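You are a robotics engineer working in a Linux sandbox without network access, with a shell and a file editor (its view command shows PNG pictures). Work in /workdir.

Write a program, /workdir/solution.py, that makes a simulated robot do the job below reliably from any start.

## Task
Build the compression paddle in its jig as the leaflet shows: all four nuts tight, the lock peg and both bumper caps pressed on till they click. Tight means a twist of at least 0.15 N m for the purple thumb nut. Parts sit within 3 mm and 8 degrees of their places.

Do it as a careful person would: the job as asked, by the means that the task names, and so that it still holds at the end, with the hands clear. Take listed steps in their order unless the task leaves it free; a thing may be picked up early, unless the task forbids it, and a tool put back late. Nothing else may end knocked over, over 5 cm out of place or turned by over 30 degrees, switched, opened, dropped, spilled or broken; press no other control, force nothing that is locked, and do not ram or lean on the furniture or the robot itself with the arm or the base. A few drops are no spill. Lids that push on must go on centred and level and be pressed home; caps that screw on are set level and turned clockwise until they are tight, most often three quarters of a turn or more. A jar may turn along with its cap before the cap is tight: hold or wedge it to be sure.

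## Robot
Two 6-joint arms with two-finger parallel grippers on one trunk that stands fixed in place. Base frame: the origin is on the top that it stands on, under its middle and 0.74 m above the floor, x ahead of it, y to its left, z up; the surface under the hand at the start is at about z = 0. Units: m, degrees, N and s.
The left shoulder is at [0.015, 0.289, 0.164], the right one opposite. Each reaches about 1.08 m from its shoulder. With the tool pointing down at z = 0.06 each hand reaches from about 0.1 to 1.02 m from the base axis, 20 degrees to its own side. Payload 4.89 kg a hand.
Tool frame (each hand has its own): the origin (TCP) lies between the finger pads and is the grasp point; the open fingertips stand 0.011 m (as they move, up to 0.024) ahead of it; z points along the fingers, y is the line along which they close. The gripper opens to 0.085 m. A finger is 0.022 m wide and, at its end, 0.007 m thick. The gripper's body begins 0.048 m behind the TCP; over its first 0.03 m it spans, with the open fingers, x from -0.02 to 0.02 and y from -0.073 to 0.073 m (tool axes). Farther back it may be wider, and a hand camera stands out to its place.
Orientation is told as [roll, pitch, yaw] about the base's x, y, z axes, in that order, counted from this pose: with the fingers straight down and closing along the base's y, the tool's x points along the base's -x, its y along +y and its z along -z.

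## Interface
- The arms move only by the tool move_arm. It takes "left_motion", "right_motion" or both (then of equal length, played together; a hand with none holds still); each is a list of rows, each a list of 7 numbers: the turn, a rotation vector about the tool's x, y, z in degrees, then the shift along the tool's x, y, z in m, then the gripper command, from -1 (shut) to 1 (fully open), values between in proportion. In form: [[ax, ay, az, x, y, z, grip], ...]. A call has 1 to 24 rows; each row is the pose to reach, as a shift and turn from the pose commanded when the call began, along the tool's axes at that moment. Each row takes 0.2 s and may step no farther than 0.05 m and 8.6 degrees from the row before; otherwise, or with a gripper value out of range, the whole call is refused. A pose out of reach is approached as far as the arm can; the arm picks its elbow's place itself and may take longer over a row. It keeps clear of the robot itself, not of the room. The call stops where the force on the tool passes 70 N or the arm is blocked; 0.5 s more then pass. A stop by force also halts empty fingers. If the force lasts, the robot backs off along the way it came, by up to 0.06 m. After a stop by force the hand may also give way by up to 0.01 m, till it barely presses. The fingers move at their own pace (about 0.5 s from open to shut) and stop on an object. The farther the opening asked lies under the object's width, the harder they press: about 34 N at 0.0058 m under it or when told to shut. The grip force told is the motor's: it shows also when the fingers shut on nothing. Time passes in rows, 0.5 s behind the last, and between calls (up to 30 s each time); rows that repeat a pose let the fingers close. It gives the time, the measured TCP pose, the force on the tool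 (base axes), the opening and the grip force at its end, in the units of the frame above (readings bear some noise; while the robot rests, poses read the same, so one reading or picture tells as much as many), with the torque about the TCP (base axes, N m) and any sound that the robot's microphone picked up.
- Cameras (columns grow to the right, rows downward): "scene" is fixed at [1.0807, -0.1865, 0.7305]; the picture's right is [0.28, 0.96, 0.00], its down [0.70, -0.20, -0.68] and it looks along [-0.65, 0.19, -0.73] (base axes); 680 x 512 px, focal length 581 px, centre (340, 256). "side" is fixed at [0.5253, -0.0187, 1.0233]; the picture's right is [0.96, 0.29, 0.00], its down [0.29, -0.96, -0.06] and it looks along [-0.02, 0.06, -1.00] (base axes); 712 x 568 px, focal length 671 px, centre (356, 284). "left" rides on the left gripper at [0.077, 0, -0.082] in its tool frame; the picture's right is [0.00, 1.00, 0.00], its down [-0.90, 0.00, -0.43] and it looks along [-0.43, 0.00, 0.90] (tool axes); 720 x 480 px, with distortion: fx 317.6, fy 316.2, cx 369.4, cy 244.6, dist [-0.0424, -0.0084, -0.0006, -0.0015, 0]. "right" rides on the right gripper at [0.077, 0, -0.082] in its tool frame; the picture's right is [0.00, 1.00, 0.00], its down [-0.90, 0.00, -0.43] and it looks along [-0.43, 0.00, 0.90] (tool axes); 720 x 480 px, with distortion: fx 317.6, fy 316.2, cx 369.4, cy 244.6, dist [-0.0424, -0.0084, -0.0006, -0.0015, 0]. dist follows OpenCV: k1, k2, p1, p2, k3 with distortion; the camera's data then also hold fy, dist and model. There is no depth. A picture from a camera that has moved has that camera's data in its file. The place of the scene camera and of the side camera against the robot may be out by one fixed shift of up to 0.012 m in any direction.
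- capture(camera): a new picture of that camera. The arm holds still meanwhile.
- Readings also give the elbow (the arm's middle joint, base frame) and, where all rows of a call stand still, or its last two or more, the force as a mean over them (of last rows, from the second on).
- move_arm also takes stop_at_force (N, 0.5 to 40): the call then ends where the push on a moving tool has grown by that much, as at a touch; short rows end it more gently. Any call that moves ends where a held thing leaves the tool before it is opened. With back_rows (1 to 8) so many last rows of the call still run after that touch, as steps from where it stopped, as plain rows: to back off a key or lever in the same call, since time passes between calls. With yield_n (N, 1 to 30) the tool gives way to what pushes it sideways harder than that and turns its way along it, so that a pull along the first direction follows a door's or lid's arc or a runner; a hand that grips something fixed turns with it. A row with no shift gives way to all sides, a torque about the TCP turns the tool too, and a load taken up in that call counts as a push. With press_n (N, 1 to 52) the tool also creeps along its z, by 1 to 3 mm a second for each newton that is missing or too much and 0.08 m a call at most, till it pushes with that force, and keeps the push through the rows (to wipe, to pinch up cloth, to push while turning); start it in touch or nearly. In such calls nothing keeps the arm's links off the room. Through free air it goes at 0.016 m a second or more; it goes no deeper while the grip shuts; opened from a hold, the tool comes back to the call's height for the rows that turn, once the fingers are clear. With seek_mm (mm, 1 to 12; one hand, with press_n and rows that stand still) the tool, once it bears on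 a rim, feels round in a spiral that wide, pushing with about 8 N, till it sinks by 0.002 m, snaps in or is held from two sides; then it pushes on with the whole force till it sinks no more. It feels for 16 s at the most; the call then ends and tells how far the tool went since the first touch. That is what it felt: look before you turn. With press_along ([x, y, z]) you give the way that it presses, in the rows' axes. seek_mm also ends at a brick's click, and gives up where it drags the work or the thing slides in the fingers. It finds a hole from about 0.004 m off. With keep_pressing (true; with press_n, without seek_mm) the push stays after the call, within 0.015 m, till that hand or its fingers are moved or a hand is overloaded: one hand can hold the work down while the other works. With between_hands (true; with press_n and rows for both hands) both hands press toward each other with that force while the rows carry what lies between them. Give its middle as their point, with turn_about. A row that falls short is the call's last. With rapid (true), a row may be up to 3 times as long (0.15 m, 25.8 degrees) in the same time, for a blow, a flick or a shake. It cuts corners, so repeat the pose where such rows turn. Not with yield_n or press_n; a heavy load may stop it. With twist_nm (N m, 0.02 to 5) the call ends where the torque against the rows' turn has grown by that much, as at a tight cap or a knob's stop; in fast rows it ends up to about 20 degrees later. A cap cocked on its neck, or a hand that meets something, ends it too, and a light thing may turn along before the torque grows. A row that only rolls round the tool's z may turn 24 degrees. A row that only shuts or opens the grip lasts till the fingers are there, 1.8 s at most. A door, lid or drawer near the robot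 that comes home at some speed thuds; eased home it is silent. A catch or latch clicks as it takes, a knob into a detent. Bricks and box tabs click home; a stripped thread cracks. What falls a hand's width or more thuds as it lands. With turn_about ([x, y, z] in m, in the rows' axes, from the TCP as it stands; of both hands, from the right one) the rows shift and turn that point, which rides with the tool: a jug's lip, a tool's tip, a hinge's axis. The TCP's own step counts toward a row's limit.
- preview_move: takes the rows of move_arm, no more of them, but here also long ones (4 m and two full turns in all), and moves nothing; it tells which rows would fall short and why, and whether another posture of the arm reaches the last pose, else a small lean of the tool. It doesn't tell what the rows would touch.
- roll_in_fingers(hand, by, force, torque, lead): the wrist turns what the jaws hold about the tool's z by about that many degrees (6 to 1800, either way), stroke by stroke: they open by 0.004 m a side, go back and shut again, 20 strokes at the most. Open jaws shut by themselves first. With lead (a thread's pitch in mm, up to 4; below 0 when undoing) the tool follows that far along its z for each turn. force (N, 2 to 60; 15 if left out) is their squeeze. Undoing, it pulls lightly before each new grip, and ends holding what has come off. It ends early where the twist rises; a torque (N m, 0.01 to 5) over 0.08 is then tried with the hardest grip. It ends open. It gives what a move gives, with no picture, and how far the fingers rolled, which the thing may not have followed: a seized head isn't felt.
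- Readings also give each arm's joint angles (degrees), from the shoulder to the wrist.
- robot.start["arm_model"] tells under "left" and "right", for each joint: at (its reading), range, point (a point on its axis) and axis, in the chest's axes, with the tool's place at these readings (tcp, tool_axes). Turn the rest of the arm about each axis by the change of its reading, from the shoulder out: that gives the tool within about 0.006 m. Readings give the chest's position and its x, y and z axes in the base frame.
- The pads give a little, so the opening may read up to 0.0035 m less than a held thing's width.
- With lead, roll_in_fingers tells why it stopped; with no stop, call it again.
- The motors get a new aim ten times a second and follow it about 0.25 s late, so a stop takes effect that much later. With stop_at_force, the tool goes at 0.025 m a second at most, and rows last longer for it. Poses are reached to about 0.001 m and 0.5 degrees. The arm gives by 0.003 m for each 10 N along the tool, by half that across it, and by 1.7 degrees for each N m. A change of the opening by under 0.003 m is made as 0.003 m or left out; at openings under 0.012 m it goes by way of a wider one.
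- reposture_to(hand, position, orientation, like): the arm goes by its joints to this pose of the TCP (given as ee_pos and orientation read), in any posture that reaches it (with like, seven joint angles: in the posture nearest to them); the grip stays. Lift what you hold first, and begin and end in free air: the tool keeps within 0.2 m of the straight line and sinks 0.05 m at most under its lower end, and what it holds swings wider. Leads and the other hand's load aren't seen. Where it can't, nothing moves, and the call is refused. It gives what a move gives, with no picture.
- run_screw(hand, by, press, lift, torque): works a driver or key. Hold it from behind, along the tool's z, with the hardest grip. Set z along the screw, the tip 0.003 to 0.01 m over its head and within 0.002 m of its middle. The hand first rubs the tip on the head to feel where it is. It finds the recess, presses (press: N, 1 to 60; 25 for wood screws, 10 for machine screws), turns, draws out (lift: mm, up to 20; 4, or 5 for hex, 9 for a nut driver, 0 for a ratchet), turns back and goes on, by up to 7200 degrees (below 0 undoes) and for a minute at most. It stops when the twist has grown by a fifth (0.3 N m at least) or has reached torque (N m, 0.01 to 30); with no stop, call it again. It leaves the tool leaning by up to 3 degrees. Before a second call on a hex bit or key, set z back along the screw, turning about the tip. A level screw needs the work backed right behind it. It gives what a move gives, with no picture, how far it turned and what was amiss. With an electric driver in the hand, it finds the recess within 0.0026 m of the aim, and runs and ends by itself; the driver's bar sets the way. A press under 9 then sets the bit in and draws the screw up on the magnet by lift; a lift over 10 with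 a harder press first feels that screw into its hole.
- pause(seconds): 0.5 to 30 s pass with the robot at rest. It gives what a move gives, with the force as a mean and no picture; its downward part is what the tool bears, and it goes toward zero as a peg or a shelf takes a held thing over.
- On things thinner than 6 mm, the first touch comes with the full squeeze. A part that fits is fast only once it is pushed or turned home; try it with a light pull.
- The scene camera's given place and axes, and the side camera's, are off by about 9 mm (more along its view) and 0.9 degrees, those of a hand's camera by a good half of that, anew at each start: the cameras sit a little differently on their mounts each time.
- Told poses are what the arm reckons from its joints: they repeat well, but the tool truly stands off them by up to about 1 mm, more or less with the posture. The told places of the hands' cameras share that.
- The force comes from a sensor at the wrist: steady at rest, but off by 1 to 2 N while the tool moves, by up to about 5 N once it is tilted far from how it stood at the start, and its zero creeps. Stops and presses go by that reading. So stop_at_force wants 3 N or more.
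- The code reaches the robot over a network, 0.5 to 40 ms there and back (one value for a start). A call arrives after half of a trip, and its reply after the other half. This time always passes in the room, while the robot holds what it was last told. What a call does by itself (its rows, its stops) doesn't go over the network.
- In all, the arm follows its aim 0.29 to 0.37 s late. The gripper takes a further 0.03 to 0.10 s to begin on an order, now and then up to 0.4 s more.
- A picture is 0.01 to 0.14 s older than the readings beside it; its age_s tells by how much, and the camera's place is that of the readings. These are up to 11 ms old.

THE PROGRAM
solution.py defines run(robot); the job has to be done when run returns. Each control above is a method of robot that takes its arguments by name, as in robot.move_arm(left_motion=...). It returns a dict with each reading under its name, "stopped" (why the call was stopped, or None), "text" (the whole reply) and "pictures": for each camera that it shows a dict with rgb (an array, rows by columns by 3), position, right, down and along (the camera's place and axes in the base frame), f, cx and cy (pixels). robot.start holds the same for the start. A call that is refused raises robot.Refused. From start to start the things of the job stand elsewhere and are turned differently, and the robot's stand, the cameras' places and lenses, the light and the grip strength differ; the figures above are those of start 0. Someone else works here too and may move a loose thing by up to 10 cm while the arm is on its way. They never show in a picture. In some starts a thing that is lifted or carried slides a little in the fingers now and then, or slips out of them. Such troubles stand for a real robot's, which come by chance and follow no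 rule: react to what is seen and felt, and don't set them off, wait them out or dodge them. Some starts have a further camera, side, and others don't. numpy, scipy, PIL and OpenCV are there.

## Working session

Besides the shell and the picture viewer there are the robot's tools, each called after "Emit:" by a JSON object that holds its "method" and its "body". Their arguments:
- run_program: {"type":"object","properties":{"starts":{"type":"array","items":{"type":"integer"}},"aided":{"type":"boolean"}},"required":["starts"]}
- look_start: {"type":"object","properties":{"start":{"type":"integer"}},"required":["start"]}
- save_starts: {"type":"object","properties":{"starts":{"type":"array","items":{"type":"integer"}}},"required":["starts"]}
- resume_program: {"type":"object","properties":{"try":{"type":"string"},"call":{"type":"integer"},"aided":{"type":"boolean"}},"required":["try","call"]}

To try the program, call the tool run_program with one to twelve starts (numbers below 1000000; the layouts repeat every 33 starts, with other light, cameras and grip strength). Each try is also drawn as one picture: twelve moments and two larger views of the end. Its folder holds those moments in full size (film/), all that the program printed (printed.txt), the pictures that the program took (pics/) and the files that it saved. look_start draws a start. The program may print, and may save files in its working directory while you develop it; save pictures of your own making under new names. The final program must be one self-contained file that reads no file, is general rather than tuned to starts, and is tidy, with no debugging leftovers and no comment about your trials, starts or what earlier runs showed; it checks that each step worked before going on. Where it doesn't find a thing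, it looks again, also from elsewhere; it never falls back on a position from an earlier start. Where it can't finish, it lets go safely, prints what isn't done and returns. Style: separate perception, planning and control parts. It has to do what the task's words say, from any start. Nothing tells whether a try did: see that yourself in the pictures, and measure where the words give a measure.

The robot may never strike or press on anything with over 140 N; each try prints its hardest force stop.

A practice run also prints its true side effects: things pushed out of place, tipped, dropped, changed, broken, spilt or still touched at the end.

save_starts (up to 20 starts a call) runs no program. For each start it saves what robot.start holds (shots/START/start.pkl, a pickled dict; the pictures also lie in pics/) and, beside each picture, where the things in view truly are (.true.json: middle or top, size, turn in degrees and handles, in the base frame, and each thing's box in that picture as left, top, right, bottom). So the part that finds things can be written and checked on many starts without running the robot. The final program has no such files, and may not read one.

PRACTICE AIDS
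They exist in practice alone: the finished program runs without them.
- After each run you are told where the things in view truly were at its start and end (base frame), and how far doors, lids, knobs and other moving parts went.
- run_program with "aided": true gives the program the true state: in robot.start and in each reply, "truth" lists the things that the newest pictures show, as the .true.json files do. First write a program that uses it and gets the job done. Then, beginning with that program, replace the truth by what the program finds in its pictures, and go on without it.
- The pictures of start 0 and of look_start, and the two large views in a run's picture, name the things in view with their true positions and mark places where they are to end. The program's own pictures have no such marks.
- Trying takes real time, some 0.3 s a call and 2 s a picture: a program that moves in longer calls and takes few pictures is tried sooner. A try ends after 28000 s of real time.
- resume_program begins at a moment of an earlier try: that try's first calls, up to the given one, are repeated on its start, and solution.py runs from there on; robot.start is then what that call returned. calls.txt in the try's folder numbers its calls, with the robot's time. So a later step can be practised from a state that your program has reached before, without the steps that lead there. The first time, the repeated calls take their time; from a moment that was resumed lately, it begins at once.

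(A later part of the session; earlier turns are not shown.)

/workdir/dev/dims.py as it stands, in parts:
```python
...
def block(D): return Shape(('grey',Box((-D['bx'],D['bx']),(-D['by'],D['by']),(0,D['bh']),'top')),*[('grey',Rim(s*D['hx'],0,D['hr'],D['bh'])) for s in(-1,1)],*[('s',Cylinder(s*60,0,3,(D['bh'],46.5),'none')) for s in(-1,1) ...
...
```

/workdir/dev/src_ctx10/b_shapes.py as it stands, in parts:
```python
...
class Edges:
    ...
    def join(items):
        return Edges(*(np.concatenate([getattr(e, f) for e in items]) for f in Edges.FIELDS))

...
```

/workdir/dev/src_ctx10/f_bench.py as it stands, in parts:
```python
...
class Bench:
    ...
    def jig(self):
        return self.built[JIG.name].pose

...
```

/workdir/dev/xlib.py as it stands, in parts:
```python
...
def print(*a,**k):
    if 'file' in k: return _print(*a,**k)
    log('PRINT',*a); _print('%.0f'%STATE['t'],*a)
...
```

Emit:
{"method": "run_program", "body": {"starts": [2030,2027,2024,2019,2018,2016,2045,2013,2014,2026,2034,2022], "aided": false}}

```text
start 2030: the program ran to its end; ended at 1264 s after 346 calls; force stops 0; side effects: none; picture: runs/048_start2030/film.png
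truly, at the start (base frame, m): black paddle jig middle [0.354, -0.056, 0.018], turned 135.0 degrees; grey carrier block middle [0.457, -0.295, 0.027], turned 135.0 degrees; clear spot cup middle [0.086, 0.097, 0.027], turned 134.0 degrees; silver side arm middle [0.497, -0.233, 0.014], turned -135.0 degrees; red coding pin middle [0.474, 0.067, 0.012], turned 136.0 degrees; silver side arm middle [0.538, -0.192, 0.014], turned -135.0 degrees; yellow coding pin middle [0.6, -0.212, 0.016], turned 36.0 degrees; purple thumb nut middle [0.249, 0.09, 0.011], turned 137.0 degrees; purple thumb nut middle [0.143, 0.146, 0.011], turned -6.0 degrees; purple thumb nut middle [0.295, 0.14, 0.011], turned 137.0 degrees; purple thumb nut middle [0.228, 0.212, 0.011], turned 75.0 degrees; teal bumper cap middle [0.655, -0.367, 0.007], turned 142.0 degrees; teal bumper cap middle [0.618, -0.15, 0.011], turned 122.0 degrees; steel lock peg middle [0.187, 0.257, 0.013], turned 37.0 degrees; paddle leaflet middle [0.195, -0.268, 0.133], turned 129.0 degrees; paddle arm tray middle [0.526, -0.225, 0.006], turned 135.0 degrees
truly, at the end (base frame, m): black paddle jig middle [0.354, -0.056, 0.018], turned 135.0 degrees; grey carrier block middle [0.314, -0.097, 0.033], turned 135.0 degrees; clear spot cup middle [0.385, -0.027, 0.033], turned 135.0 degrees; silver side arm middle [0.403, -0.095, 0.048], turned 134.0 degrees; red coding pin middle [0.335, -0.119, 0.039], turned 46.0 degrees; silver side arm middle [0.317, -0.01, 0.048], turned 135.0 degrees; yellow coding pin middle [0.292, -0.076, 0.039], turned 96.0 degrees; purple thumb nut middle [0.356, -0.14, 0.057], turned 107.0 degrees; purple thumb nut middle [0.427, -0.069, 0.057], turned -43.0 degrees; purple thumb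 nut middle [0.271, -0.055, 0.057], turned 92.0 degrees; purple thumb nut middle [0.342, 0.016, 0.057], turned -48.0 degrees; teal bumper cap middle [0.366, 0.038, 0.057], turned 111.0 degrees; teal bumper cap middle [0.451, -0.047, 0.057], turned 121.0 degrees; steel lock peg middle [0.314, -0.097, 0.053], turned 33.0 degrees; paddle leaflet middle [0.195, -0.268, 0.133], turned 129.0 degrees; paddle arm tray middle [0.526, -0.225, 0.006], turned 135.0 degrees
The paddle is built.

start 2027: the program ran to its end; ended at 1282 s after 367 calls; force stops 0; side effects: none; picture: runs/048_start2027/film.png
truly, at the start (base frame, m): black paddle jig middle [0.354, -0.056, 0.018], turned 135.0 degrees; grey carrier block middle [0.454, -0.3, 0.027], turned 137.0 degrees; clear spot cup middle [0.087, 0.122, 0.027], turned 121.0 degrees; silver side arm middle [0.492, -0.237, 0.014], turned -133.0 degrees; red coding pin middle [0.377, 0.09, 0.012], turned 153.0 degrees; silver side arm middle [0.531, -0.194, 0.014], turned -133.0 degrees; yellow coding pin middle [0.574, -0.159, 0.016], turned -120.0 degrees; purple thumb nut middle [0.238, 0.088, 0.011], turned 131.0 degrees; purple thumb nut middle [0.164, 0.197, 0.011], turned 99.0 degrees; purple thumb nut middle [0.29, 0.133, 0.011], turned 131.0 degrees; purple thumb nut middle [0.273, 0.175, 0.011], turned 174.0 degrees; teal bumper cap middle [0.707, -0.296, 0.007], turned -130.0 degrees; teal bumper cap middle [0.502, 0.021, 0.007], turned -131.0 degrees; steel lock peg middle [0.203, 0.27, 0.013], turned -141.0 degrees; paddle arm tray middle [0.521, -0.228, 0.006], turned 137.0 degrees; paddle leaflet middle [0.171, -0.249, 0.133], turned 133.0 degrees
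truly, at the end (base frame, m): black paddle jig middle [0.353, -0.057, 0.018], turned 135.0 degrees; grey carrier block middle [0.313, -0.097, 0.033], turned 135.0 degrees; clear spot cup middle [0.384, -0.028, 0.033], turned -45.0 degrees; silver side arm middle [0.317, -0.011, 0.048], turned 135.0 degrees; red coding pin middle [0.334, -0.118, 0.039], turned 77.0 degrees; silver side arm middle [0.401, -0.095, 0.048], turned 135.0 degrees; yellow coding pin middle [0.292, -0.076, 0.039], turned -90.0 degrees; purple thumb nut middle [0.356, -0.139, 0.057], turned -140.0 degrees; purple thumb nut middle [0.342, 0.015, 0.057], turned 96.0 degrees; purple thumb nut middle [0.271, -0.055, 0.057], turned 97.0 degrees; purple thumb nut middle [0.427, -0.07, 0.057], turned -148.0 degrees; teal bumper cap middle [0.365, 0.037, 0.057], turned -67.0 degrees; teal bumper cap middle [0.449, -0.046, 0.057], turned -145.0 degrees; steel lock peg middle [0.314, -0.097, 0.053], turned 8.0 degrees; paddle leaflet middle [0.171, -0.249, 0.133], turned 133.0 degrees; paddle arm tray middle [0.521, -0.228, 0.006], turned 137.0 degrees
lock peg: the part left the fingers
The paddle is built.

start 2024: the program ran to its end; ended at 1290 s after 352 calls; force stops 0; side effects: none; picture: runs/048_start2024/film.png
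truly, at the start (base frame, m): black paddle jig middle [0.358, -0.019, 0.018], turned -134.0 degrees; grey carrier block middle [0.477, -0.271, 0.027], turned 135.0 degrees; clear spot cup middle [0.137, 0.175, 0.027], turned 120.0 degrees; silver side arm middle [0.517, -0.209, 0.014], turned -135.0 degrees; red coding pin middle [0.411, 0.114, 0.012], turned 141.0 degrees; silver side arm middle [0.557, -0.168, 0.014], turned -135.0 degrees; yellow coding pin middle [0.508, 0.079, 0.012], turned 40.0 degrees; purple thumb nut middle [0.284, 0.14, 0.011], turned 133.0 degrees; purple thumb nut middle [0.196, 0.277, 0.011], turned 52.0 degrees; purple thumb nut middle [0.333, 0.186, 0.011], turned 133.0 degrees; purple thumb nut middle [0.299, 0.227, 0.011], turned -42.0 degrees; teal bumper cap middle [0.748, -0.225, 0.007], turned 145.0 degrees; teal bumper cap middle [0.445, 0.137, 0.007], turned -122.0 degrees; steel lock peg middle [0.262, 0.28, 0.013], turned -165.0 degrees; paddle arm tray middle [0.546, -0.201, 0.006], turned 135.0 degrees; paddle leaflet middle [0.204, -0.228, 0.133], turned 134.0 degrees
truly, at the end (base frame, m): black paddle jig middle [0.357, -0.018, 0.018], turned -135.0 degrees; grey carrier block middle [0.399, -0.059, 0.033], turned -135.0 degrees; clear spot cup middle [0.326, 0.011, 0.033], turned 45.0 degrees; silver side arm middle [0.394, 0.03, 0.048], turned -134.0 degrees; red coding pin middle [0.42, -0.037, 0.039], turned 80.0 degrees; silver side arm middle [0.31, -0.057, 0.048], turned -133.0 degrees; yellow coding pin middle [0.378, -0.08, 0.039], turned 41.0 degrees; purple thumb nut middle [0.441, -0.016, 0.057], turned 177.0 degrees; purple thumb nut middle [0.284, -0.032, 0.057], turned 23.0 degrees; purple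 thumb nut middle [0.356, -0.101, 0.057], turned -127.0 degrees; purple thumb nut middle [0.368, 0.054, 0.057], turned 0.0 degrees; teal bumper cap middle [0.26, -0.01, 0.057], turned 137.0 degrees; teal bumper cap middle [0.345, 0.077, 0.057], turned -121.0 degrees; steel lock peg middle [0.399, -0.059, 0.053], turned 3.0 degrees; paddle leaflet middle [0.204, -0.228, 0.133], turned 134.0 degrees; paddle cup tray middle [0.22, 0.171, 0.006], turned 133.0 degrees
The paddle is built.

start 2019: the program ran to its end; ended at 1241 s after 351 calls; force stops 0; side effects: none; picture: runs/048_start2019/film.png
truly, at the start (base frame, m): black paddle jig middle [0.395, -0.036, 0.018], turned -50.0 degrees; grey carrier block middle [0.468, -0.295, 0.027], turned 135.0 degrees; clear spot cup middle [0.117, 0.084, 0.027], turned -41.0 degrees; silver side arm middle [0.508, -0.234, 0.014], turned -135.0 degrees; red coding pin middle [0.57, -0.028, 0.012], turned 141.0 degrees; silver side arm middle [0.549, -0.193, 0.014], turned -135.0 degrees; yellow coding pin middle [0.664, -0.141, 0.012], turned 158.0 degrees; purple thumb nut middle [0.249, 0.108, 0.011], turned 143.0 degrees; purple thumb nut middle [0.199, 0.123, 0.011], turned -25.0 degrees; purple thumb nut middle [0.291, 0.162, 0.011], turned 143.0 degrees; purple thumb nut middle [0.209, 0.21, 0.011], turned 76.0 degrees; teal bumper cap middle [0.691, -0.241, 0.007], turned -20.0 degrees; teal bumper cap middle [0.624, -0.175, 0.011], turned 135.0 degrees; steel lock peg middle [0.184, 0.269, 0.013], turned -4.0 degrees; paddle leaflet middle [0.173, -0.255, 0.133], turned 135.0 degrees; paddle arm tray middle [0.537, -0.226, 0.006], turned 135.0 degrees
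truly, at the end (base frame, m): black paddle jig middle [0.395, -0.035, 0.018], turned -50.0 degrees; grey carrier block middle [0.439, 0.002, 0.033], turned 130.0 degrees; clear spot cup middle [0.362, -0.062, 0.033], turned -50.0 degrees; silver side arm middle [0.352, 0.006, 0.048], turned -50.0 degrees; red coding pin middle [0.42, 0.025, 0.039], turned 76.0 degrees; silver side arm middle [0.428, -0.086, 0.048], turned -50.0 degrees; yellow coding pin middle [0.459, -0.021, 0.039], turned -147.0 degrees; purple thumb nut middle [0.401, 0.048, 0.057], turned 128.0 degrees; purple thumb nut middle [0.324, -0.016, 0.057], turned -14.0 degrees; purple thumb nut middle [0.478, -0.044, 0.057], turned 122.0 degrees; purple thumb nut middle [0.401, -0.109, 0.057], turned 49.0 degrees; teal bumper cap middle [0.376, -0.13, 0.057], turned -85.0 degrees; teal bumper cap middle [0.3, -0.038, 0.057], turned 177.0 degrees; steel lock peg middle [0.44, 0.002, 0.053], turned 60.0 degrees; paddle leaflet middle [0.173, -0.255, 0.133], turned 135.0 degrees; paddle arm tray middle [0.537, -0.226, 0.006], turned 135.0 degrees
The paddle is built.

start 2018: the program ran to its end; ended at 1243 s after 332 calls; force stops 0; side effects: none; picture: runs/048_start2018/film.png
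truly, at the start (base frame, m): black paddle jig middle [0.354, -0.056, 0.018], turned 135.0 degrees; grey carrier block middle [0.455, -0.3, 0.027], turned 132.0 degrees; clear spot cup middle [0.116, 0.053, 0.027], turned 137.0 degrees; silver side arm middle [0.498, -0.241, 0.014], turned -138.0 degrees; red coding pin middle [0.397, 0.091, 0.012], turned -91.0 degrees; silver side arm middle [0.541, -0.202, 0.014], turned -138.0 degrees; yellow coding pin middle [0.611, -0.188, 0.016], turned 37.0 degrees; purple thumb nut middle [0.237, 0.086, 0.011], turned 137.0 degrees; purple thumb nut middle [0.133, 0.13, 0.011], turned -41.0 degrees; purple thumb nut middle [0.284, 0.136, 0.011], turned 137.0 degrees; purple thumb nut middle [0.21, 0.243, 0.011], turned -13.0 degrees; teal bumper cap middle [0.697, -0.171, 0.007], turned -114.0 degrees; teal bumper cap middle [0.511, -0.012, 0.007], turned 59.0 degrees; steel lock peg middle [0.156, 0.232, 0.013], turned 60.0 degrees; paddle leaflet middle [0.175, -0.261, 0.133], turned 134.0 degrees; paddle arm tray middle [0.527, -0.235, 0.006], turned 132.0 degrees
truly, at the end (base frame, m): black paddle jig middle [0.353, -0.057, 0.018], turned 135.0 degrees; grey carrier block middle [0.313, -0.097, 0.033], turned 135.0 degrees; clear spot cup middle [0.384, -0.027, 0.033], turned 135.0 degrees; silver side arm middle [0.401, -0.094, 0.048], turned 134.0 degrees; red coding pin middle [0.334, -0.118, 0.039], turned -47.0 degrees; silver side arm middle [0.317, -0.008, 0.048], turned 134.0 degrees; yellow coding pin middle [0.292, -0.075, 0.039], turned -38.0 degrees; purple thumb nut middle [0.355, -0.139, 0.057], turned 105.0 degrees; purple thumb nut middle [0.426, -0.07, 0.057], turned -87.0 degrees; purple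 thumb nut middle [0.271, -0.054, 0.057], turned 105.0 degrees; purple thumb nut middle [0.342, 0.015, 0.057], turned -86.0 degrees; teal bumper cap middle [0.366, 0.039, 0.058], turned -176.0 degrees; teal bumper cap middle [0.45, -0.047, 0.057], turned 57.0 degrees; steel lock peg middle [0.313, -0.097, 0.054], turned 21.0 degrees; paddle leaflet middle [0.175, -0.261, 0.133], turned 134.0 degrees; paddle cup tray middle [0.172, 0.113, 0.006], turned 137.0 degrees
The paddle is built.

start 2016: the program ran to its end; ended at 1320 s after 364 calls; force stops 0; side effects: none; picture: runs/048_start2016/film.png
truly, at the start (base frame, m): black paddle jig middle [0.398, 0.021, 0.018], turned 130.0 degrees; grey carrier block middle [0.468, -0.295, 0.027], turned 135.0 degrees; clear spot cup middle [0.126, 0.069, 0.027], turned 135.0 degrees; silver side arm middle [0.508, -0.234, 0.014], turned -135.0 degrees; red coding pin middle [0.566, -0.169, 0.016], turned 127.0 degrees; silver side arm middle [0.549, -0.193, 0.014], turned -135.0 degrees; yellow coding pin middle [0.617, -0.209, 0.016], turned 10.0 degrees; purple thumb nut middle [0.248, 0.098, 0.011], turned 135.0 degrees; purple thumb nut middle [0.221, 0.137, 0.011], turned -118.0 degrees; purple thumb nut middle [0.296, 0.146, 0.011], turned 135.0 degrees; purple thumb nut middle [0.15, 0.185, 0.011], turned 76.0 degrees; teal bumper cap middle [0.702, -0.297, 0.007], turned 102.0 degrees; teal bumper cap middle [0.653, -0.162, 0.011], turned -41.0 degrees; steel lock peg middle [0.201, 0.245, 0.013], turned -57.0 degrees; paddle leaflet middle [0.161, -0.241, 0.133], turned 133.0 degrees; paddle arm tray middle [0.537, -0.226, 0.006], turned 135.0 degrees
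truly, at the end (base frame, m): black paddle jig middle [0.398, 0.021, 0.018], turned 130.0 degrees; grey carrier block middle [0.354, -0.016, 0.033], turned 130.0 degrees; clear spot cup middle [0.431, 0.047, 0.033], turned 130.0 degrees; silver side arm middle [0.443, -0.021, 0.048], turned 129.0 degrees; red coding pin middle [0.374, -0.04, 0.039], turned -148.0 degrees; silver side arm middle [0.365, 0.07, 0.048], turned 129.0 degrees; yellow coding pin middle [0.335, 0.006, 0.039], turned 110.0 degrees; purple thumb nut middle [0.315, 0.03, 0.057], turned 115.0 degrees; purple thumb nut middle [0.47, 0.001, 0.057], turned -113.0 degrees; purple thumb nut middle [0.393, -0.062, 0.057], turned 110.0 degrees; purple thumb nut middle [0.393, 0.093, 0.057], turned 159.0 degrees; teal bumper cap middle [0.418, 0.113, 0.057], turned 51.0 degrees; teal bumper cap middle [0.496, 0.021, 0.057], turned -32.0 degrees; steel lock peg middle [0.355, -0.016, 0.053], turned 32.0 degrees; paddle cup tray middle [0.184, 0.127, 0.006], turned 135.0 degrees; paddle leaflet middle [0.161, -0.241, 0.133], turned 133.0 degrees
left arm: the fingers met something
The paddle is built.

start 2045: the program ran to its end; ended at 1555 s after 487 calls; force stops 0; side effects: none; picture: runs/048_start2045/film.png
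truly, at the start (base frame, m): black paddle jig middle [0.389, -0.021, 0.018], turned 135.0 degrees; grey carrier block middle [0.487, -0.268, 0.027], turned 130.0 degrees; clear spot cup middle [0.155, 0.091, 0.027], turned 128.0 degrees; silver side arm middle [0.532, -0.21, 0.014], turned -140.0 degrees; red coding pin middle [0.496, 0.13, 0.012], turned 30.0 degrees; silver side arm middle [0.576, -0.173, 0.014], turned -140.0 degrees; yellow coding pin middle [0.456, 0.097, 0.012], turned -135.0 degrees; purple thumb nut middle [0.28, 0.106, 0.011], turned 128.0 degrees; purple thumb nut middle [0.209, 0.212, 0.011], turned -91.0 degrees; purple thumb nut middle [0.333, 0.148, 0.011], turned 128.0 degrees; purple thumb nut middle [0.272, 0.165, 0.011], turned -70.0 degrees; teal bumper cap middle [0.713, -0.186, 0.011], turned -48.0 degrees; teal bumper cap middle [0.67, -0.141, 0.011], turned -73.0 degrees; steel lock peg middle [0.176, 0.185, 0.013], turned -173.0 degrees; paddle arm tray middle [0.562, -0.205, 0.006], turned 130.0 degrees; paddle leaflet middle [0.197, -0.214, 0.133], turned 134.0 degrees
truly, at the end (base frame, m): black paddle jig middle [0.389, -0.021, 0.018], turned 135.0 degrees; grey carrier block middle [0.349, -0.062, 0.033], turned 135.0 degrees; clear spot cup middle [0.42, 0.008, 0.033], turned -45.0 degrees; silver side arm middle [0.438, -0.059, 0.048], turned 134.0 degrees; red coding pin middle [0.37, -0.083, 0.039], turned 90.0 degrees; silver side arm middle [0.352, 0.025, 0.048], turned 134.0 degrees; yellow coding pin middle [0.327, -0.042, 0.039], turned 150.0 degrees; purple thumb nut middle [0.391, -0.105, 0.057], turned 97.0 degrees; purple thumb nut middle [0.378, 0.05, 0.057], turned 173.0 degrees; purple thumb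 nut middle [0.306, -0.02, 0.057], turned 95.0 degrees; purple thumb nut middle [0.462, -0.035, 0.057], turned -98.0 degrees; teal bumper cap middle [0.401, 0.073, 0.057], turned -34.0 degrees; teal bumper cap middle [0.487, -0.011, 0.057], turned -74.0 degrees; steel lock peg middle [0.349, -0.062, 0.053], turned 83.0 degrees; paddle leaflet middle [0.197, -0.214, 0.133], turned 134.0 degrees; paddle cup tray middle [0.219, 0.142, 0.006], turned 128.0 degrees
block: the part left the fingers
block: the part does not go in
left arm: the part does not go in
lock peg: the part left the fingers
lock peg: the part left the fingers
The paddle is built.

start 2013: the program ran to its end; ended at 1394 s after 396 calls; force stops 0; side effects: none; picture: runs/048_start2013/film.png
truly, at the start (base frame, m): black paddle jig middle [0.387, -0.049, 0.018], turned 56.0 degrees; grey carrier block middle [0.504, -0.26, 0.027], turned 135.0 degrees; clear spot cup middle [0.143, 0.09, 0.027], turned 136.0 degrees; silver side arm middle [0.544, -0.199, 0.014], turned -135.0 degrees; red coding pin middle [0.624, -0.004, 0.006], turned 132.0 degrees; silver side arm middle [0.585, -0.158, 0.014], turned -135.0 degrees; yellow coding pin middle [0.68, -0.129, 0.016], turned 143.0 degrees; purple thumb nut middle [0.265, 0.121, 0.011], turned 136.0 degrees; purple thumb nut middle [0.184, 0.264, 0.011], turned -35.0 degrees; purple thumb nut middle [0.312, 0.17, 0.011], turned 136.0 degrees; purple thumb nut middle [0.22, 0.29, 0.011], turned -110.0 degrees; teal bumper cap middle [0.741, -0.227, 0.007], turned -81.0 degrees; teal bumper cap middle [0.679, -0.084, 0.007], turned 128.0 degrees; steel lock peg middle [0.211, 0.222, 0.013], turned -10.0 degrees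; paddle arm tray middle [0.573, -0.191, 0.006], turned 135.0 degrees
truly, at the end (base frame, m): black paddle jig middle [0.386, -0.048, 0.018], turned 56.0 degrees; grey carrier block middle [0.338, -0.016, 0.033], turned 56.0 degrees; clear spot cup middle [0.421, -0.072, 0.033], turned -124.0 degrees; silver side arm middle [0.358, -0.102, 0.048], turned 57.0 degrees; red coding pin middle [0.322, -0.041, 0.039], turned 124.0 degrees; silver side arm middle [0.425, -0.003, 0.048], turned 56.0 degrees; yellow coding pin middle [0.355, 0.008, 0.039], turned -176.0 degrees; purple thumb nut middle [0.305, -0.066, 0.057], turned 64.0 degrees; purple thumb nut middle [0.387, -0.122, 0.057], turned -43.0 degrees; purple thumb nut middle [0.372, 0.033, 0.057], turned -158.0 degrees; purple thumb nut middle [0.454, -0.022, 0.057], turned -120.0 degrees; teal bumper cap middle [0.482, -0.041, 0.057], turned -54.0 degrees; teal bumper cap middle [0.415, -0.14, 0.057], turned 78.0 degrees; steel lock peg middle [0.338, -0.017, 0.053], turned 0.0 degrees; paddle leaflet middle [0.197, -0.214, 0.133], turned 134.0 degrees; paddle arm tray middle [0.573, -0.191, 0.006], turned 135.0 degrees
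The paddle is built.

start 2014: the program ran to its end; ended at 1259 s after 367 calls; force stops 0; side effects: none; picture: runs/048_start2014/film.png
truly, at the start (base frame, m): black paddle jig middle [0.333, -0.073, 0.018], turned -148.0 degrees; grey carrier block middle [0.469, -0.288, 0.027], turned 131.0 degrees; clear spot cup middle [0.11, 0.061, 0.027], turned 134.0 degrees; silver side arm middle [0.514, -0.23, 0.014], turned -139.0 degrees; red coding pin middle [0.596, -0.144, 0.016], turned 50.0 degrees; silver side arm middle [0.558, -0.192, 0.014], turned -139.0 degrees; yellow coding pin middle [0.425, 0.057, 0.012], turned 37.0 degrees; purple thumb nut middle [0.232, 0.089, 0.011], turned 134.0 degrees; purple thumb nut middle [0.17, 0.158, 0.011], turned 158.0 degrees; purple thumb nut middle [0.281, 0.136, 0.011], turned 134.0 degrees; purple thumb nut middle [0.247, 0.209, 0.011], turned -104.0 degrees; teal bumper cap middle [0.709, -0.28, 0.007], turned -131.0 degrees; teal bumper cap middle [0.631, -0.128, 0.011], turned -162.0 degrees; steel lock peg middle [0.06, 0.135, 0.013], turned -26.0 degrees; paddle leaflet middle [0.163, -0.247, 0.133], turned 135.0 degrees; paddle arm tray middle [0.543, -0.224, 0.006], turned 131.0 degrees
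truly, at the end (base frame, m): black paddle jig middle [0.326, -0.102, 0.018], turned -148.0 degrees; grey carrier block middle [0.358, -0.15, 0.033], turned -147.0 degrees; clear spot cup middle [0.303, -0.067, 0.033], turned -148.0 degrees; silver side arm middle [0.373, -0.064, 0.048], turned -147.0 degrees; red coding pin middle [0.384, -0.134, 0.039], turned -22.0 degrees; silver side arm middle [0.273, -0.128, 0.048], turned -148.0 degrees; yellow coding pin middle [0.333, -0.166, 0.039], turned 12.0 degrees; purple thumb nut middle [0.408, -0.118, 0.057], turned 161.0 degrees; purple thumb nut middle [0.354, -0.034, 0.057], turned 143.0 degrees; purple thumb nut middle [0.307, -0.182, 0.057], turned 88.0 degrees; purple thumb nut middle [0.253, -0.099, 0.057], turned -169.0 degrees; teal bumper cap middle [0.236, -0.071, 0.057], turned -143.0 degrees; teal bumper cap middle [0.336, -0.007, 0.057], turned -111.0 degrees; steel lock peg middle [0.358, -0.15, 0.053], turned 23.0 degrees; paddle leaflet middle [0.163, -0.247, 0.133], turned 135.0 degrees; paddle arm tray middle [0.544, -0.224, 0.006], turned 131.0 degrees
The paddle is built.

start 2026: the program ran to its end; ended at 1275 s after 361 calls; force stops 0; side effects: none; picture: runs/048_start2026/film.png
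truly, at the start (base frame, m): black paddle jig middle [0.354, -0.056, 0.018], turned 135.0 degrees; grey carrier block middle [0.468, -0.295, 0.027], turned 135.0 degrees; clear spot cup middle [0.126, 0.066, 0.027], turned 130.0 degrees; silver side arm middle [0.508, -0.234, 0.014], turned -135.0 degrees; red coding pin middle [0.48, 0.037, 0.012], turned -146.0 degrees; silver side arm middle [0.549, -0.193, 0.014], turned -135.0 degrees; yellow coding pin middle [0.594, -0.175, 0.016], turned -81.0 degrees; purple thumb nut middle [0.251, 0.084, 0.011], turned 130.0 degrees; purple thumb nut middle [0.226, 0.255, 0.011], turned 27.0 degrees; purple thumb nut middle [0.303, 0.128, 0.011], turned 130.0 degrees; purple thumb nut middle [0.147, 0.156, 0.011], turned -4.0 degrees; teal bumper cap middle [0.742, -0.266, 0.007], turned -148.0 degrees; teal bumper cap middle [0.518, -0.009, 0.007], turned 15.0 degrees; steel lock peg middle [0.063, 0.126, 0.013], turned -70.0 degrees; paddle leaflet middle [0.159, -0.245, 0.133], turned 133.0 degrees; paddle arm tray middle [0.537, -0.226, 0.006], turned 135.0 degrees
truly, at the end (base frame, m): black paddle jig middle [0.353, -0.057, 0.018], turned 135.0 degrees; grey carrier block middle [0.313, -0.097, 0.033], turned 135.0 degrees; clear spot cup middle [0.385, -0.027, 0.033], turned 135.0 degrees; silver side arm middle [0.402, -0.095, 0.048], turned 134.0 degrees; red coding pin middle [0.335, -0.118, 0.039], turned -101.0 degrees; silver side arm middle [0.318, -0.01, 0.048], turned 134.0 degrees; yellow coding pin middle [0.293, -0.076, 0.039], turned -155.0 degrees; purple thumb nut middle [0.356, -0.14, 0.057], turned -143.0 degrees; purple thumb nut middle [0.343, 0.015, 0.057], turned -71.0 degrees;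 purple thumb nut middle [0.271, -0.055, 0.057], turned 92.0 degrees; purple thumb nut middle [0.427, -0.07, 0.057], turned -39.0 degrees; teal bumper cap middle [0.367, 0.038, 0.057], turned -88.0 degrees; teal bumper cap middle [0.451, -0.048, 0.057], turned 14.0 degrees; steel lock peg middle [0.314, -0.097, 0.053], turned 25.0 degrees; paddle leaflet middle [0.159, -0.245, 0.133], turned 133.0 degrees; paddle cup tray middle [0.189, 0.119, 0.006], turned 130.0 degrees
The paddle is built.

start 2034: the program ran to its end; ended at 1274 s after 365 calls; force stops 0; side effects: none; picture: runs/048_start2034/film.png
truly, at the start (base frame, m): black paddle jig middle [0.347, -0.08, 0.018], turned -50.0 degrees; grey carrier block middle [0.46, -0.31, 0.027], turned 134.0 degrees; clear spot cup middle [0.13, 0.05, 0.027], turned 133.0 degrees; silver side arm middle [0.501, -0.25, 0.014], turned -136.0 degrees; red coding pin middle [0.467, -0.015, 0.012], turned 17.0 degrees; silver side arm middle [0.543, -0.21, 0.014], turned -136.0 degrees; yellow coding pin middle [0.627, -0.171, 0.016], turned -104.0 degrees; purple thumb nut middle [0.253, 0.075, 0.011], turned 133.0 degrees; purple thumb nut middle [0.221, 0.241, 0.011], turned 63.0 degrees; purple thumb nut middle [0.303, 0.121, 0.011], turned 133.0 degrees; purple thumb nut middle [0.139, 0.161, 0.011], turned -23.0 degrees; teal bumper cap middle [0.722, -0.293, 0.007], turned 8.0 degrees; teal bumper cap middle [0.678, -0.14, 0.007], turned -173.0 degrees; steel lock peg middle [0.064, 0.121, 0.013], turned -136.0 degrees; paddle leaflet middle [0.174, -0.259, 0.133], turned 134.0 degrees; paddle arm tray middle [0.531, -0.243, 0.006], turned 134.0 degrees
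truly, at the end (base frame, m): black paddle jig middle [0.347, -0.079, 0.018], turned -50.0 degrees; grey carrier block middle [0.391, -0.043, 0.033], turned 130.0 degrees; clear spot cup middle [0.315, -0.107, 0.033], turned 130.0 degrees; silver side arm middle [0.303, -0.039, 0.048], turned -49.0 degrees; red coding pin middle [0.372, -0.02, 0.039], turned -18.0 degrees; silver side arm middle [0.38, -0.13, 0.048], turned -50.0 degrees; yellow coding pin middle [0.411, -0.066, 0.039], turned -109.0 degrees; purple thumb nut middle [0.352, 0.003, 0.057], turned 3.0 degrees; purple thumb nut middle [0.353, -0.153, 0.057], turned 24.0 degrees; purple thumb nut middle [0.43, -0.089, 0.057], turned 144.0 degrees; purple thumb nut middle [0.276, -0.061, 0.057], turned -66.0 degrees; teal bumper cap middle [0.328, -0.174, 0.057], turned -10.0 degrees; teal bumper cap middle [0.252, -0.083, 0.057], turned -178.0 degrees; steel lock peg middle [0.391, -0.043, 0.053], turned -54.0 degrees; paddle leaflet middle [0.174, -0.259, 0.133], turned 134.0 degrees; paddle cup tray middle [0.19, 0.106, 0.006], turned 133.0 degrees
The paddle is built.

start 2022: the program ran to its end; ended at 1306 s after 368 calls; force stops 0; side effects: none; picture: runs/048_start2022/film.png
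truly, at the start (base frame, m): black paddle jig middle [0.354, -0.056, 0.018], turned 135.0 degrees; grey carrier block middle [0.497, -0.314, 0.027], turned 132.0 degrees; clear spot cup middle [0.118, 0.054, 0.027], turned 135.0 degrees; silver side arm middle [0.541, -0.255, 0.014], turned -138.0 degrees; red coding pin middle [0.482, 0.027, 0.012], turned 23.0 degrees; silver side arm middle [0.584, -0.216, 0.014], turned -138.0 degrees; yellow coding pin middle [0.444, 0.037, 0.012], turned -69.0 degrees; purple thumb nut middle [0.24, 0.082, 0.011], turned 135.0 degrees; purple thumb nut middle [0.129, 0.182, 0.011], turned 49.0 degrees; purple thumb nut middle [0.289, 0.13, 0.011], turned 135.0 degrees; purple thumb nut middle [0.218, 0.209, 0.011], turned -158.0 degrees; teal bumper cap middle [0.706, -0.209, 0.011], turned -173.0 degrees; teal bumper cap middle [0.583, -0.129, 0.011], turned -163.0 degrees; steel lock peg middle [0.277, 0.262, 0.009], turned 119.0 degrees; paddle leaflet middle [0.172, -0.255, 0.133], turned 135.0 degrees; paddle arm tray middle [0.57, -0.248, 0.006], turned 132.0 degrees
truly, at the end (base frame, m): black paddle jig middle [0.353, -0.057, 0.018], turned 134.0 degrees; grey carrier block middle [0.313, -0.097, 0.033], turned 135.0 degrees; clear spot cup middle [0.385, -0.027, 0.033], turned 134.0 degrees; silver side arm middle [0.401, -0.094, 0.048], turned 135.0 degrees; red coding pin middle [0.334, -0.118, 0.039], turned -67.0 degrees; silver side arm middle [0.319, -0.009, 0.048], turned 134.0 degrees; yellow coding pin middle [0.291, -0.075, 0.039], turned -159.0 degrees; purple thumb nut middle [0.355, -0.139, 0.057], turned -135.0 degrees; purple thumb nut middle [0.343, 0.016, 0.057], turned 44.0 degrees; purple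 thumb nut middle [0.27, -0.054, 0.057], turned 96.0 degrees; purple thumb nut middle [0.426, -0.07, 0.057], turned 167.0 degrees; teal bumper cap middle [0.368, 0.038, 0.057], turned -173.0 degrees; teal bumper cap middle [0.449, -0.046, 0.057], turned 137.0 degrees; steel lock peg middle [0.313, -0.097, 0.053], turned 53.0 degrees; paddle leaflet middle [0.172, -0.255, 0.133], turned 135.0 degrees; paddle cup tray middle [0.176, 0.111, 0.006], turned 135.0 degrees
lock peg: the part left the fingers
The paddle is built.
```

View /workdir/runs/048_start2045/film.png

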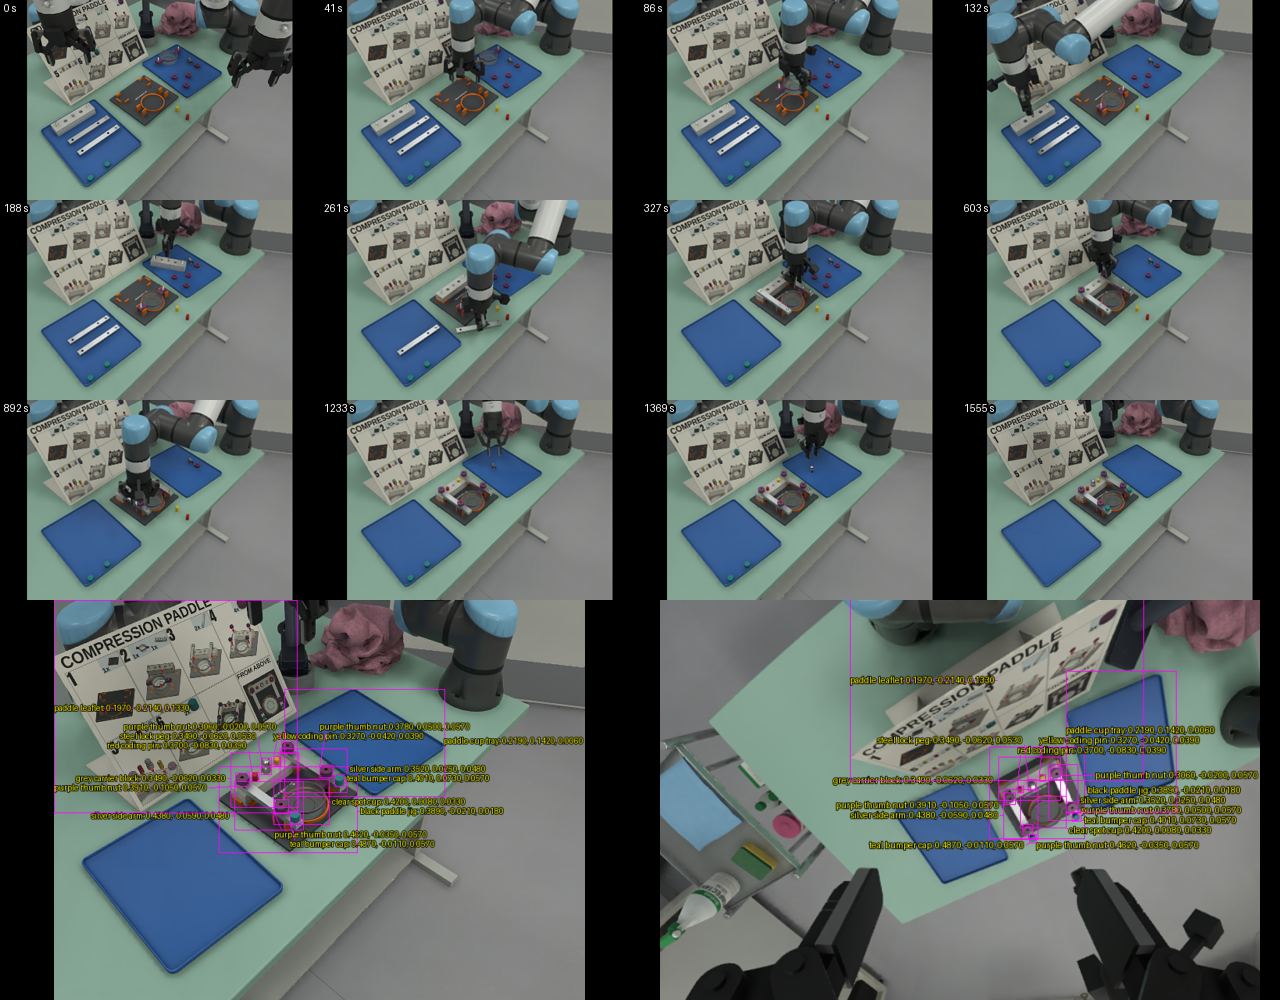

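```bash
cd /workdir; ls runs/048_start2045 runs/048_start2045/film; head -c 1500 runs/048_start2045/calls.txt; echo; grep -n -i "roll_in" runs/048_start2045/calls.txt | head -20
```

```text
runs/048_start2045:
calls.txt
film
film.png
pics
printed.txt
solution.py

runs/048_start2045/film:
00_0s.png
01_41s.png
02_86s.png
03_132s.png
04_188s.png
05_261s.png
06_327s.png
07_603s.png
08_892s.png
09_1233s.png
10_1369s.png
11_1555s.png
1 3.6 s move_arm
2 7.5 s move_arm
3 7.5 s capture
4 11.1 s move_arm
5 11.1 s capture
6 13.3 s move_arm
7 13.3 s capture
8 17.4 s move_arm
9 17.5 s capture
10 21.6 s move_arm
11 21.7 s capture
12 26.7 s move_arm
13 26.7 s capture
14 29.1 s move_arm
15 29.1 s capture
16 31.5 s move_arm
17 31.5 s capture
18 33.9 s move_arm
19 33.9 s capture
20 36.2 s move_arm
21 36.3 s capture
22 38.6 s move_arm
23 38.7 s capture
24 41.0 s move_arm
25 41.1 s capture
26 61.7 s move_arm
27 61.8 s capture
28 68.5 s move_arm
29 68.5 s capture
30 73.1 s move_arm
31 76.5 s move_arm
32 77.8 s move_arm
33 79.7 s move_arm
34 85.8 s move_arm
35 87.9 s move_arm
36 87.9 s capture
37 89.5 s move_arm
38 91.8 s move_arm
39 92.9 s move_arm
40 94.6 s move_arm
41 96.0 s move_arm
42 96.0 s capture
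43 99.0 s move_arm
44 99.1 s capture
45 101.6 s move_arm
46 101.6 s capture
47 107.6 s move_arm
48 107.6 s capture
49 112.2 s move_arm
50 115.5 s move_arm
51 117.5 s move_arm
52 118.9 s move_arm
53 120.1 s move_arm
54 121.4 s move_arm
55 121.5 s capture
56 124.7 s move_arm
57 124.7 s capture
58 132.1 s move_arm
59 132.1 s capture
60 140.5 s move_arm
61 140.5 s capture
62 144.9 s move_arm
63 148.2 s move_arm
64 150.1 s move_arm
65 151.8 s move_arm
66 154.6 s move_arm
67 154.6 s capture
68 156.2 s move_arm
69 158.2 s move_arm
70 159.3 s move_arm
71 160.4 s move_arm
72 160.5 s capture
73 162.1 s move_arm
74 163.3 s move_arm
75 164.4 s move_arm
76 165.5 s move_arm
77 165.6 s capture
78 167.2 s move_arm
79 168.9 s move_arm
80
179:179 407.4 s roll_in_fingers
180:180 458.5 s roll_in_fingers
182:182 510.9 s roll_in_fingers
183:183 523.2 s roll_in_fingers
201:201 603.4 s roll_in_fingers
202:202 654.9 s roll_in_fingers
203:203 706.6 s roll_in_fingers
204:204 718.5 s roll_in_fingers
222:222 791.6 s roll_in_fingers
223:223 841.4 s roll_in_fingers
224:224 892.1 s roll_in_fingers
226:226 916.0 s roll_in_fingers
256:256 1011.4 s roll_in_fingers
257:257 1060.5 s roll_in_fingers
258:258 1110.1 s roll_in_fingers
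259:259 1130.7 s roll_in_fingers
```

```bash
cd /workdir && cat > /tmp/chk.py <<'E'
import numpy as np
# jig(x,y,yaw) block(x,y,z,yaw) cup arms(2) red yellow nuts(4) caps(2) peg
D={
2030:[(354,-56,135),(314,-97,33,135),(385,-27,33,135),[(403,-95,48,134),(317,-10,48,135)],(335,-119,39),(292,-76,39),[(356,-140,57),(427,-69,57),(271,-55,57),(342,16,57)],[(366,38,57),(451,-47,57)],(314,-97,53)],
2027:[(353,-57,135),(313,-97,33,135),(384,-28,33,-45),[(317,-11,48,135),(401,-95,48,135)],(334,-118,39),(292,-76,39),[(356,-139,57),(342,15,57),(271,-55,57),(427,-70,57)],[(365,37,57),(449,-46,57)],(314,-97,53)],
2024:[(357,-18,-135),(399,-59,33,-135),(326,11,33,45),[(394,30,48,-134),(310,-57,48,-133)],(420,-37,39),(378,-80,39),[(441,-16,57),(284,-32,57),(356,-101,57),(368,54,57)],[(260,-10,57),(345,77,57)],(399,-59,53)],
2019:[(395,-35,-50),(439,2,33,130),(362,-62,33,-50),[(352,6,48,-50),(428,-86,48,-50)],(420,25,39),(459,-21,39),[(401,48,57),(324,-16,57),(478,-44,57),(401,-109,57)],[(376,-130,57),(300,-38,57)],(440,2,53)],
2018:[(353,-57,135),(313,-97,33,135),(384,-27,33,135),[(401,-94,48,134),(317,-8,48,134)],(334,-118,39),(292,-75,39),[(355,-139,57),(426,-70,57),(271,-54,57),(342,15,57)],[(366,39,58),(450,-47,57)],(313,-97,54)],
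2016:[(398,21,130),(354,-16,33,130),(431,47,33,130),[(443,-21,48,129),(365,70,48,129)],(374,-40,39),(335,6,39),[(315,30,57),(470,1,57),(393,-62,57),(393,93,57)],[(418,113,57),(496,21,57)],(355,-16,53)],
2045:[(389,-21,135),(349,-62,33,135),(420,8,33,-45),[(438,-59,48,134),(352,25,48,134)],(370,-83,39),(327,-42,39),[(391,-105,57),(378,50,57),(306,-20,57),(462,-35,57)],[(401,73,57),(487,-11,57)],(349,-62,53)],
2013:[(386,-48,56),(338,-16,33,56),(421,-72,33,-124),[(358,-102,48,57),(425,-3,48,56)],(322,-41,39),(355,8,39),[(305,-66,57),(387,-122,57),(372,33,57),(454,-22,57)],[(482,-41,57),(415,-140,57)],(338,-17,53)],
2014:[(326,-102,-148),(358,-150,33,-147),(303,-67,33,-148),[(373,-64,48,-147),(273,-128,48,-148)],(384,-134,39),(333,-166,39),[(408,-118,57),(354,-34,57),(307,-182,57),(253,-99,57)],[(236,-71,57),(336,-7,57)],(358,-150,53)],
2026:[(353,-57,135),(313,-97,33,135),(385,-27,33,135),[(402,-95,48,134),(318,-10,48,134)],(335,-118,39),(293,-76,39),[(356,-140,57),(343,15,57),(271,-55,57),(427,-70,57)],[(367,38,57),(451,-48,57)],(314,-97,53)],
2034:[(347,-79,-50),(391,-43,33,130),(315,-107,33,130),[(303,-39,48,-49),(380,-130,48,-50)],(372,-20,39),(411,-66,39),[(352,3,57),(353,-153,57),(430,-89,57),(276,-61,57)],[(328,-174,57),(252,-83,57)],(391,-43,53)],
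2022:[(353,-57,134),(313,-97,33,135),(385,-27,33,134),[(401,-94,48,135),(319,-9,48,134)],(334,-118,39),(291,-75,39),[(355,-139,57),(343,16,57),(270,-54,57),(426,-70,57)],[(368,38,57),(449,-46,57)],(313,-97,53)],
}
for s,(j,b,c,arms,r,y,nuts,caps,peg) in D.items():
    a=np.radians(j[2]); R=np.array([[np.cos(a),-np.sin(a)],[np.sin(a),np.cos(a)]]); loc=lambda p:(np.array(p[:2])-j[:2])@R
    e={}
    e['block']=np.linalg.norm(loc(b)-(0,57)); e['cup']=np.linalg.norm(loc(c)-(0,-43))
    e['arm']=max(np.linalg.norm(np.abs(loc(p)[0])-60+1j*(loc(p)[1]+7.75)) for p in arms)
    e['red']=np.linalg.norm(loc(r)-(-30,57)); e['yel']=np.linalg.norm(loc(y)-(30,57)); e['peg']=np.linalg.norm(loc(peg)-(0,57))
    e['nut']=max(min(np.linalg.norm(loc(p)-q) for p in nuts) for q in ((60,57),(-60,57),(60,-43),(-60,-43)))
    e['cap']=max(min(np.linalg.norm(loc(p)-q) for p in caps) for q in ((60,-76.5),(-60,-76.5)))
    ang=max(abs((p[3]-j[2]+90)%180-90) for p in [b,c]+arms)
    print(s,' '.join('%s %.1f'%kv for kv in e.items()),'| max angle',ang)
E
python3 /tmp/chk.py
python3 - <<'E'
import cv2,glob,numpy as np
ims=[]
for d in sorted(glob.glob('/workdir/runs/048_start*')):
    f=sorted(glob.glob(d+'/pics/*left*.png'))[-1]; im=cv2.imread(f)[40:440,110:610]; im=cv2.resize(im,(400,320),interpolation=cv2.INTER_AREA)
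    cv2.putText(im,d[-4:],(5,20),0,.7,(0,255,255),2); ims.append(im)
cv2.imwrite('/tmp/ends.png',np.vstack([np.hstack(ims[i:i+4]) for i in range(0,12,4)]))
E
```

```text
2030 block 0.8 cup 1.5 arm 2.3 red 1.5 yel 1.0 peg 0.8 nut 1.3 cap 2.7 | max angle 1
2027 block 0.4 cup 1.5 arm 2.1 red 0.5 yel 0.5 peg 1.3 nut 1.5 cap 2.5 | max angle 0
2024 block 1.8 cup 1.5 arm 2.2 red 1.5 yel 2.0 peg 1.8 nut 2.0 cap 3.7 | max angle 2
2019 block 0.5 cup 0.6 arm 1.5 red 0.7 yel 1.1 peg 1.4 nut 1.0 cap 2.2 | max angle 0
2018 block 0.4 cup 0.7 arm 1.4 red 0.5 yel 1.2 peg 0.4 nut 1.3 cap 1.7 | max angle 1
2016 block 0.5 cup 1.6 arm 2.0 red 1.4 yel 1.3 peg 0.8 nut 1.7 cap 3.3 | max angle 1
2045 block 0.8 cup 1.5 arm 1.9 red 0.5 yel 2.0 peg 0.8 nut 2.1 cap 2.5 | max angle 1
2013 block 0.8 cup 0.7 arm 1.1 red 0.0 yel 0.9 peg 1.1 nut 1.2 cap 1.0 | max angle 1
2014 block 1.8 cup 1.5 arm 2.1 red 2.4 yel 2.2 peg 1.8 nut 1.8 cap 2.5 | max angle 1
2026 block 0.4 cup 1.6 arm 2.1 red 1.2 yel 1.5 peg 1.3 nut 2.2 cap 3.1 | max angle 1
2034 block 0.7 cup 1.0 arm 1.1 red 0.9 yel 1.2 peg 0.7 nut 1.0 cap 2.3 | max angle 1
2022 block 1.1 cup 1.1 arm 2.2 red 1.2 yel 0.2 peg 1.1 nut 1.5 cap 2.1 | max angle 1
```

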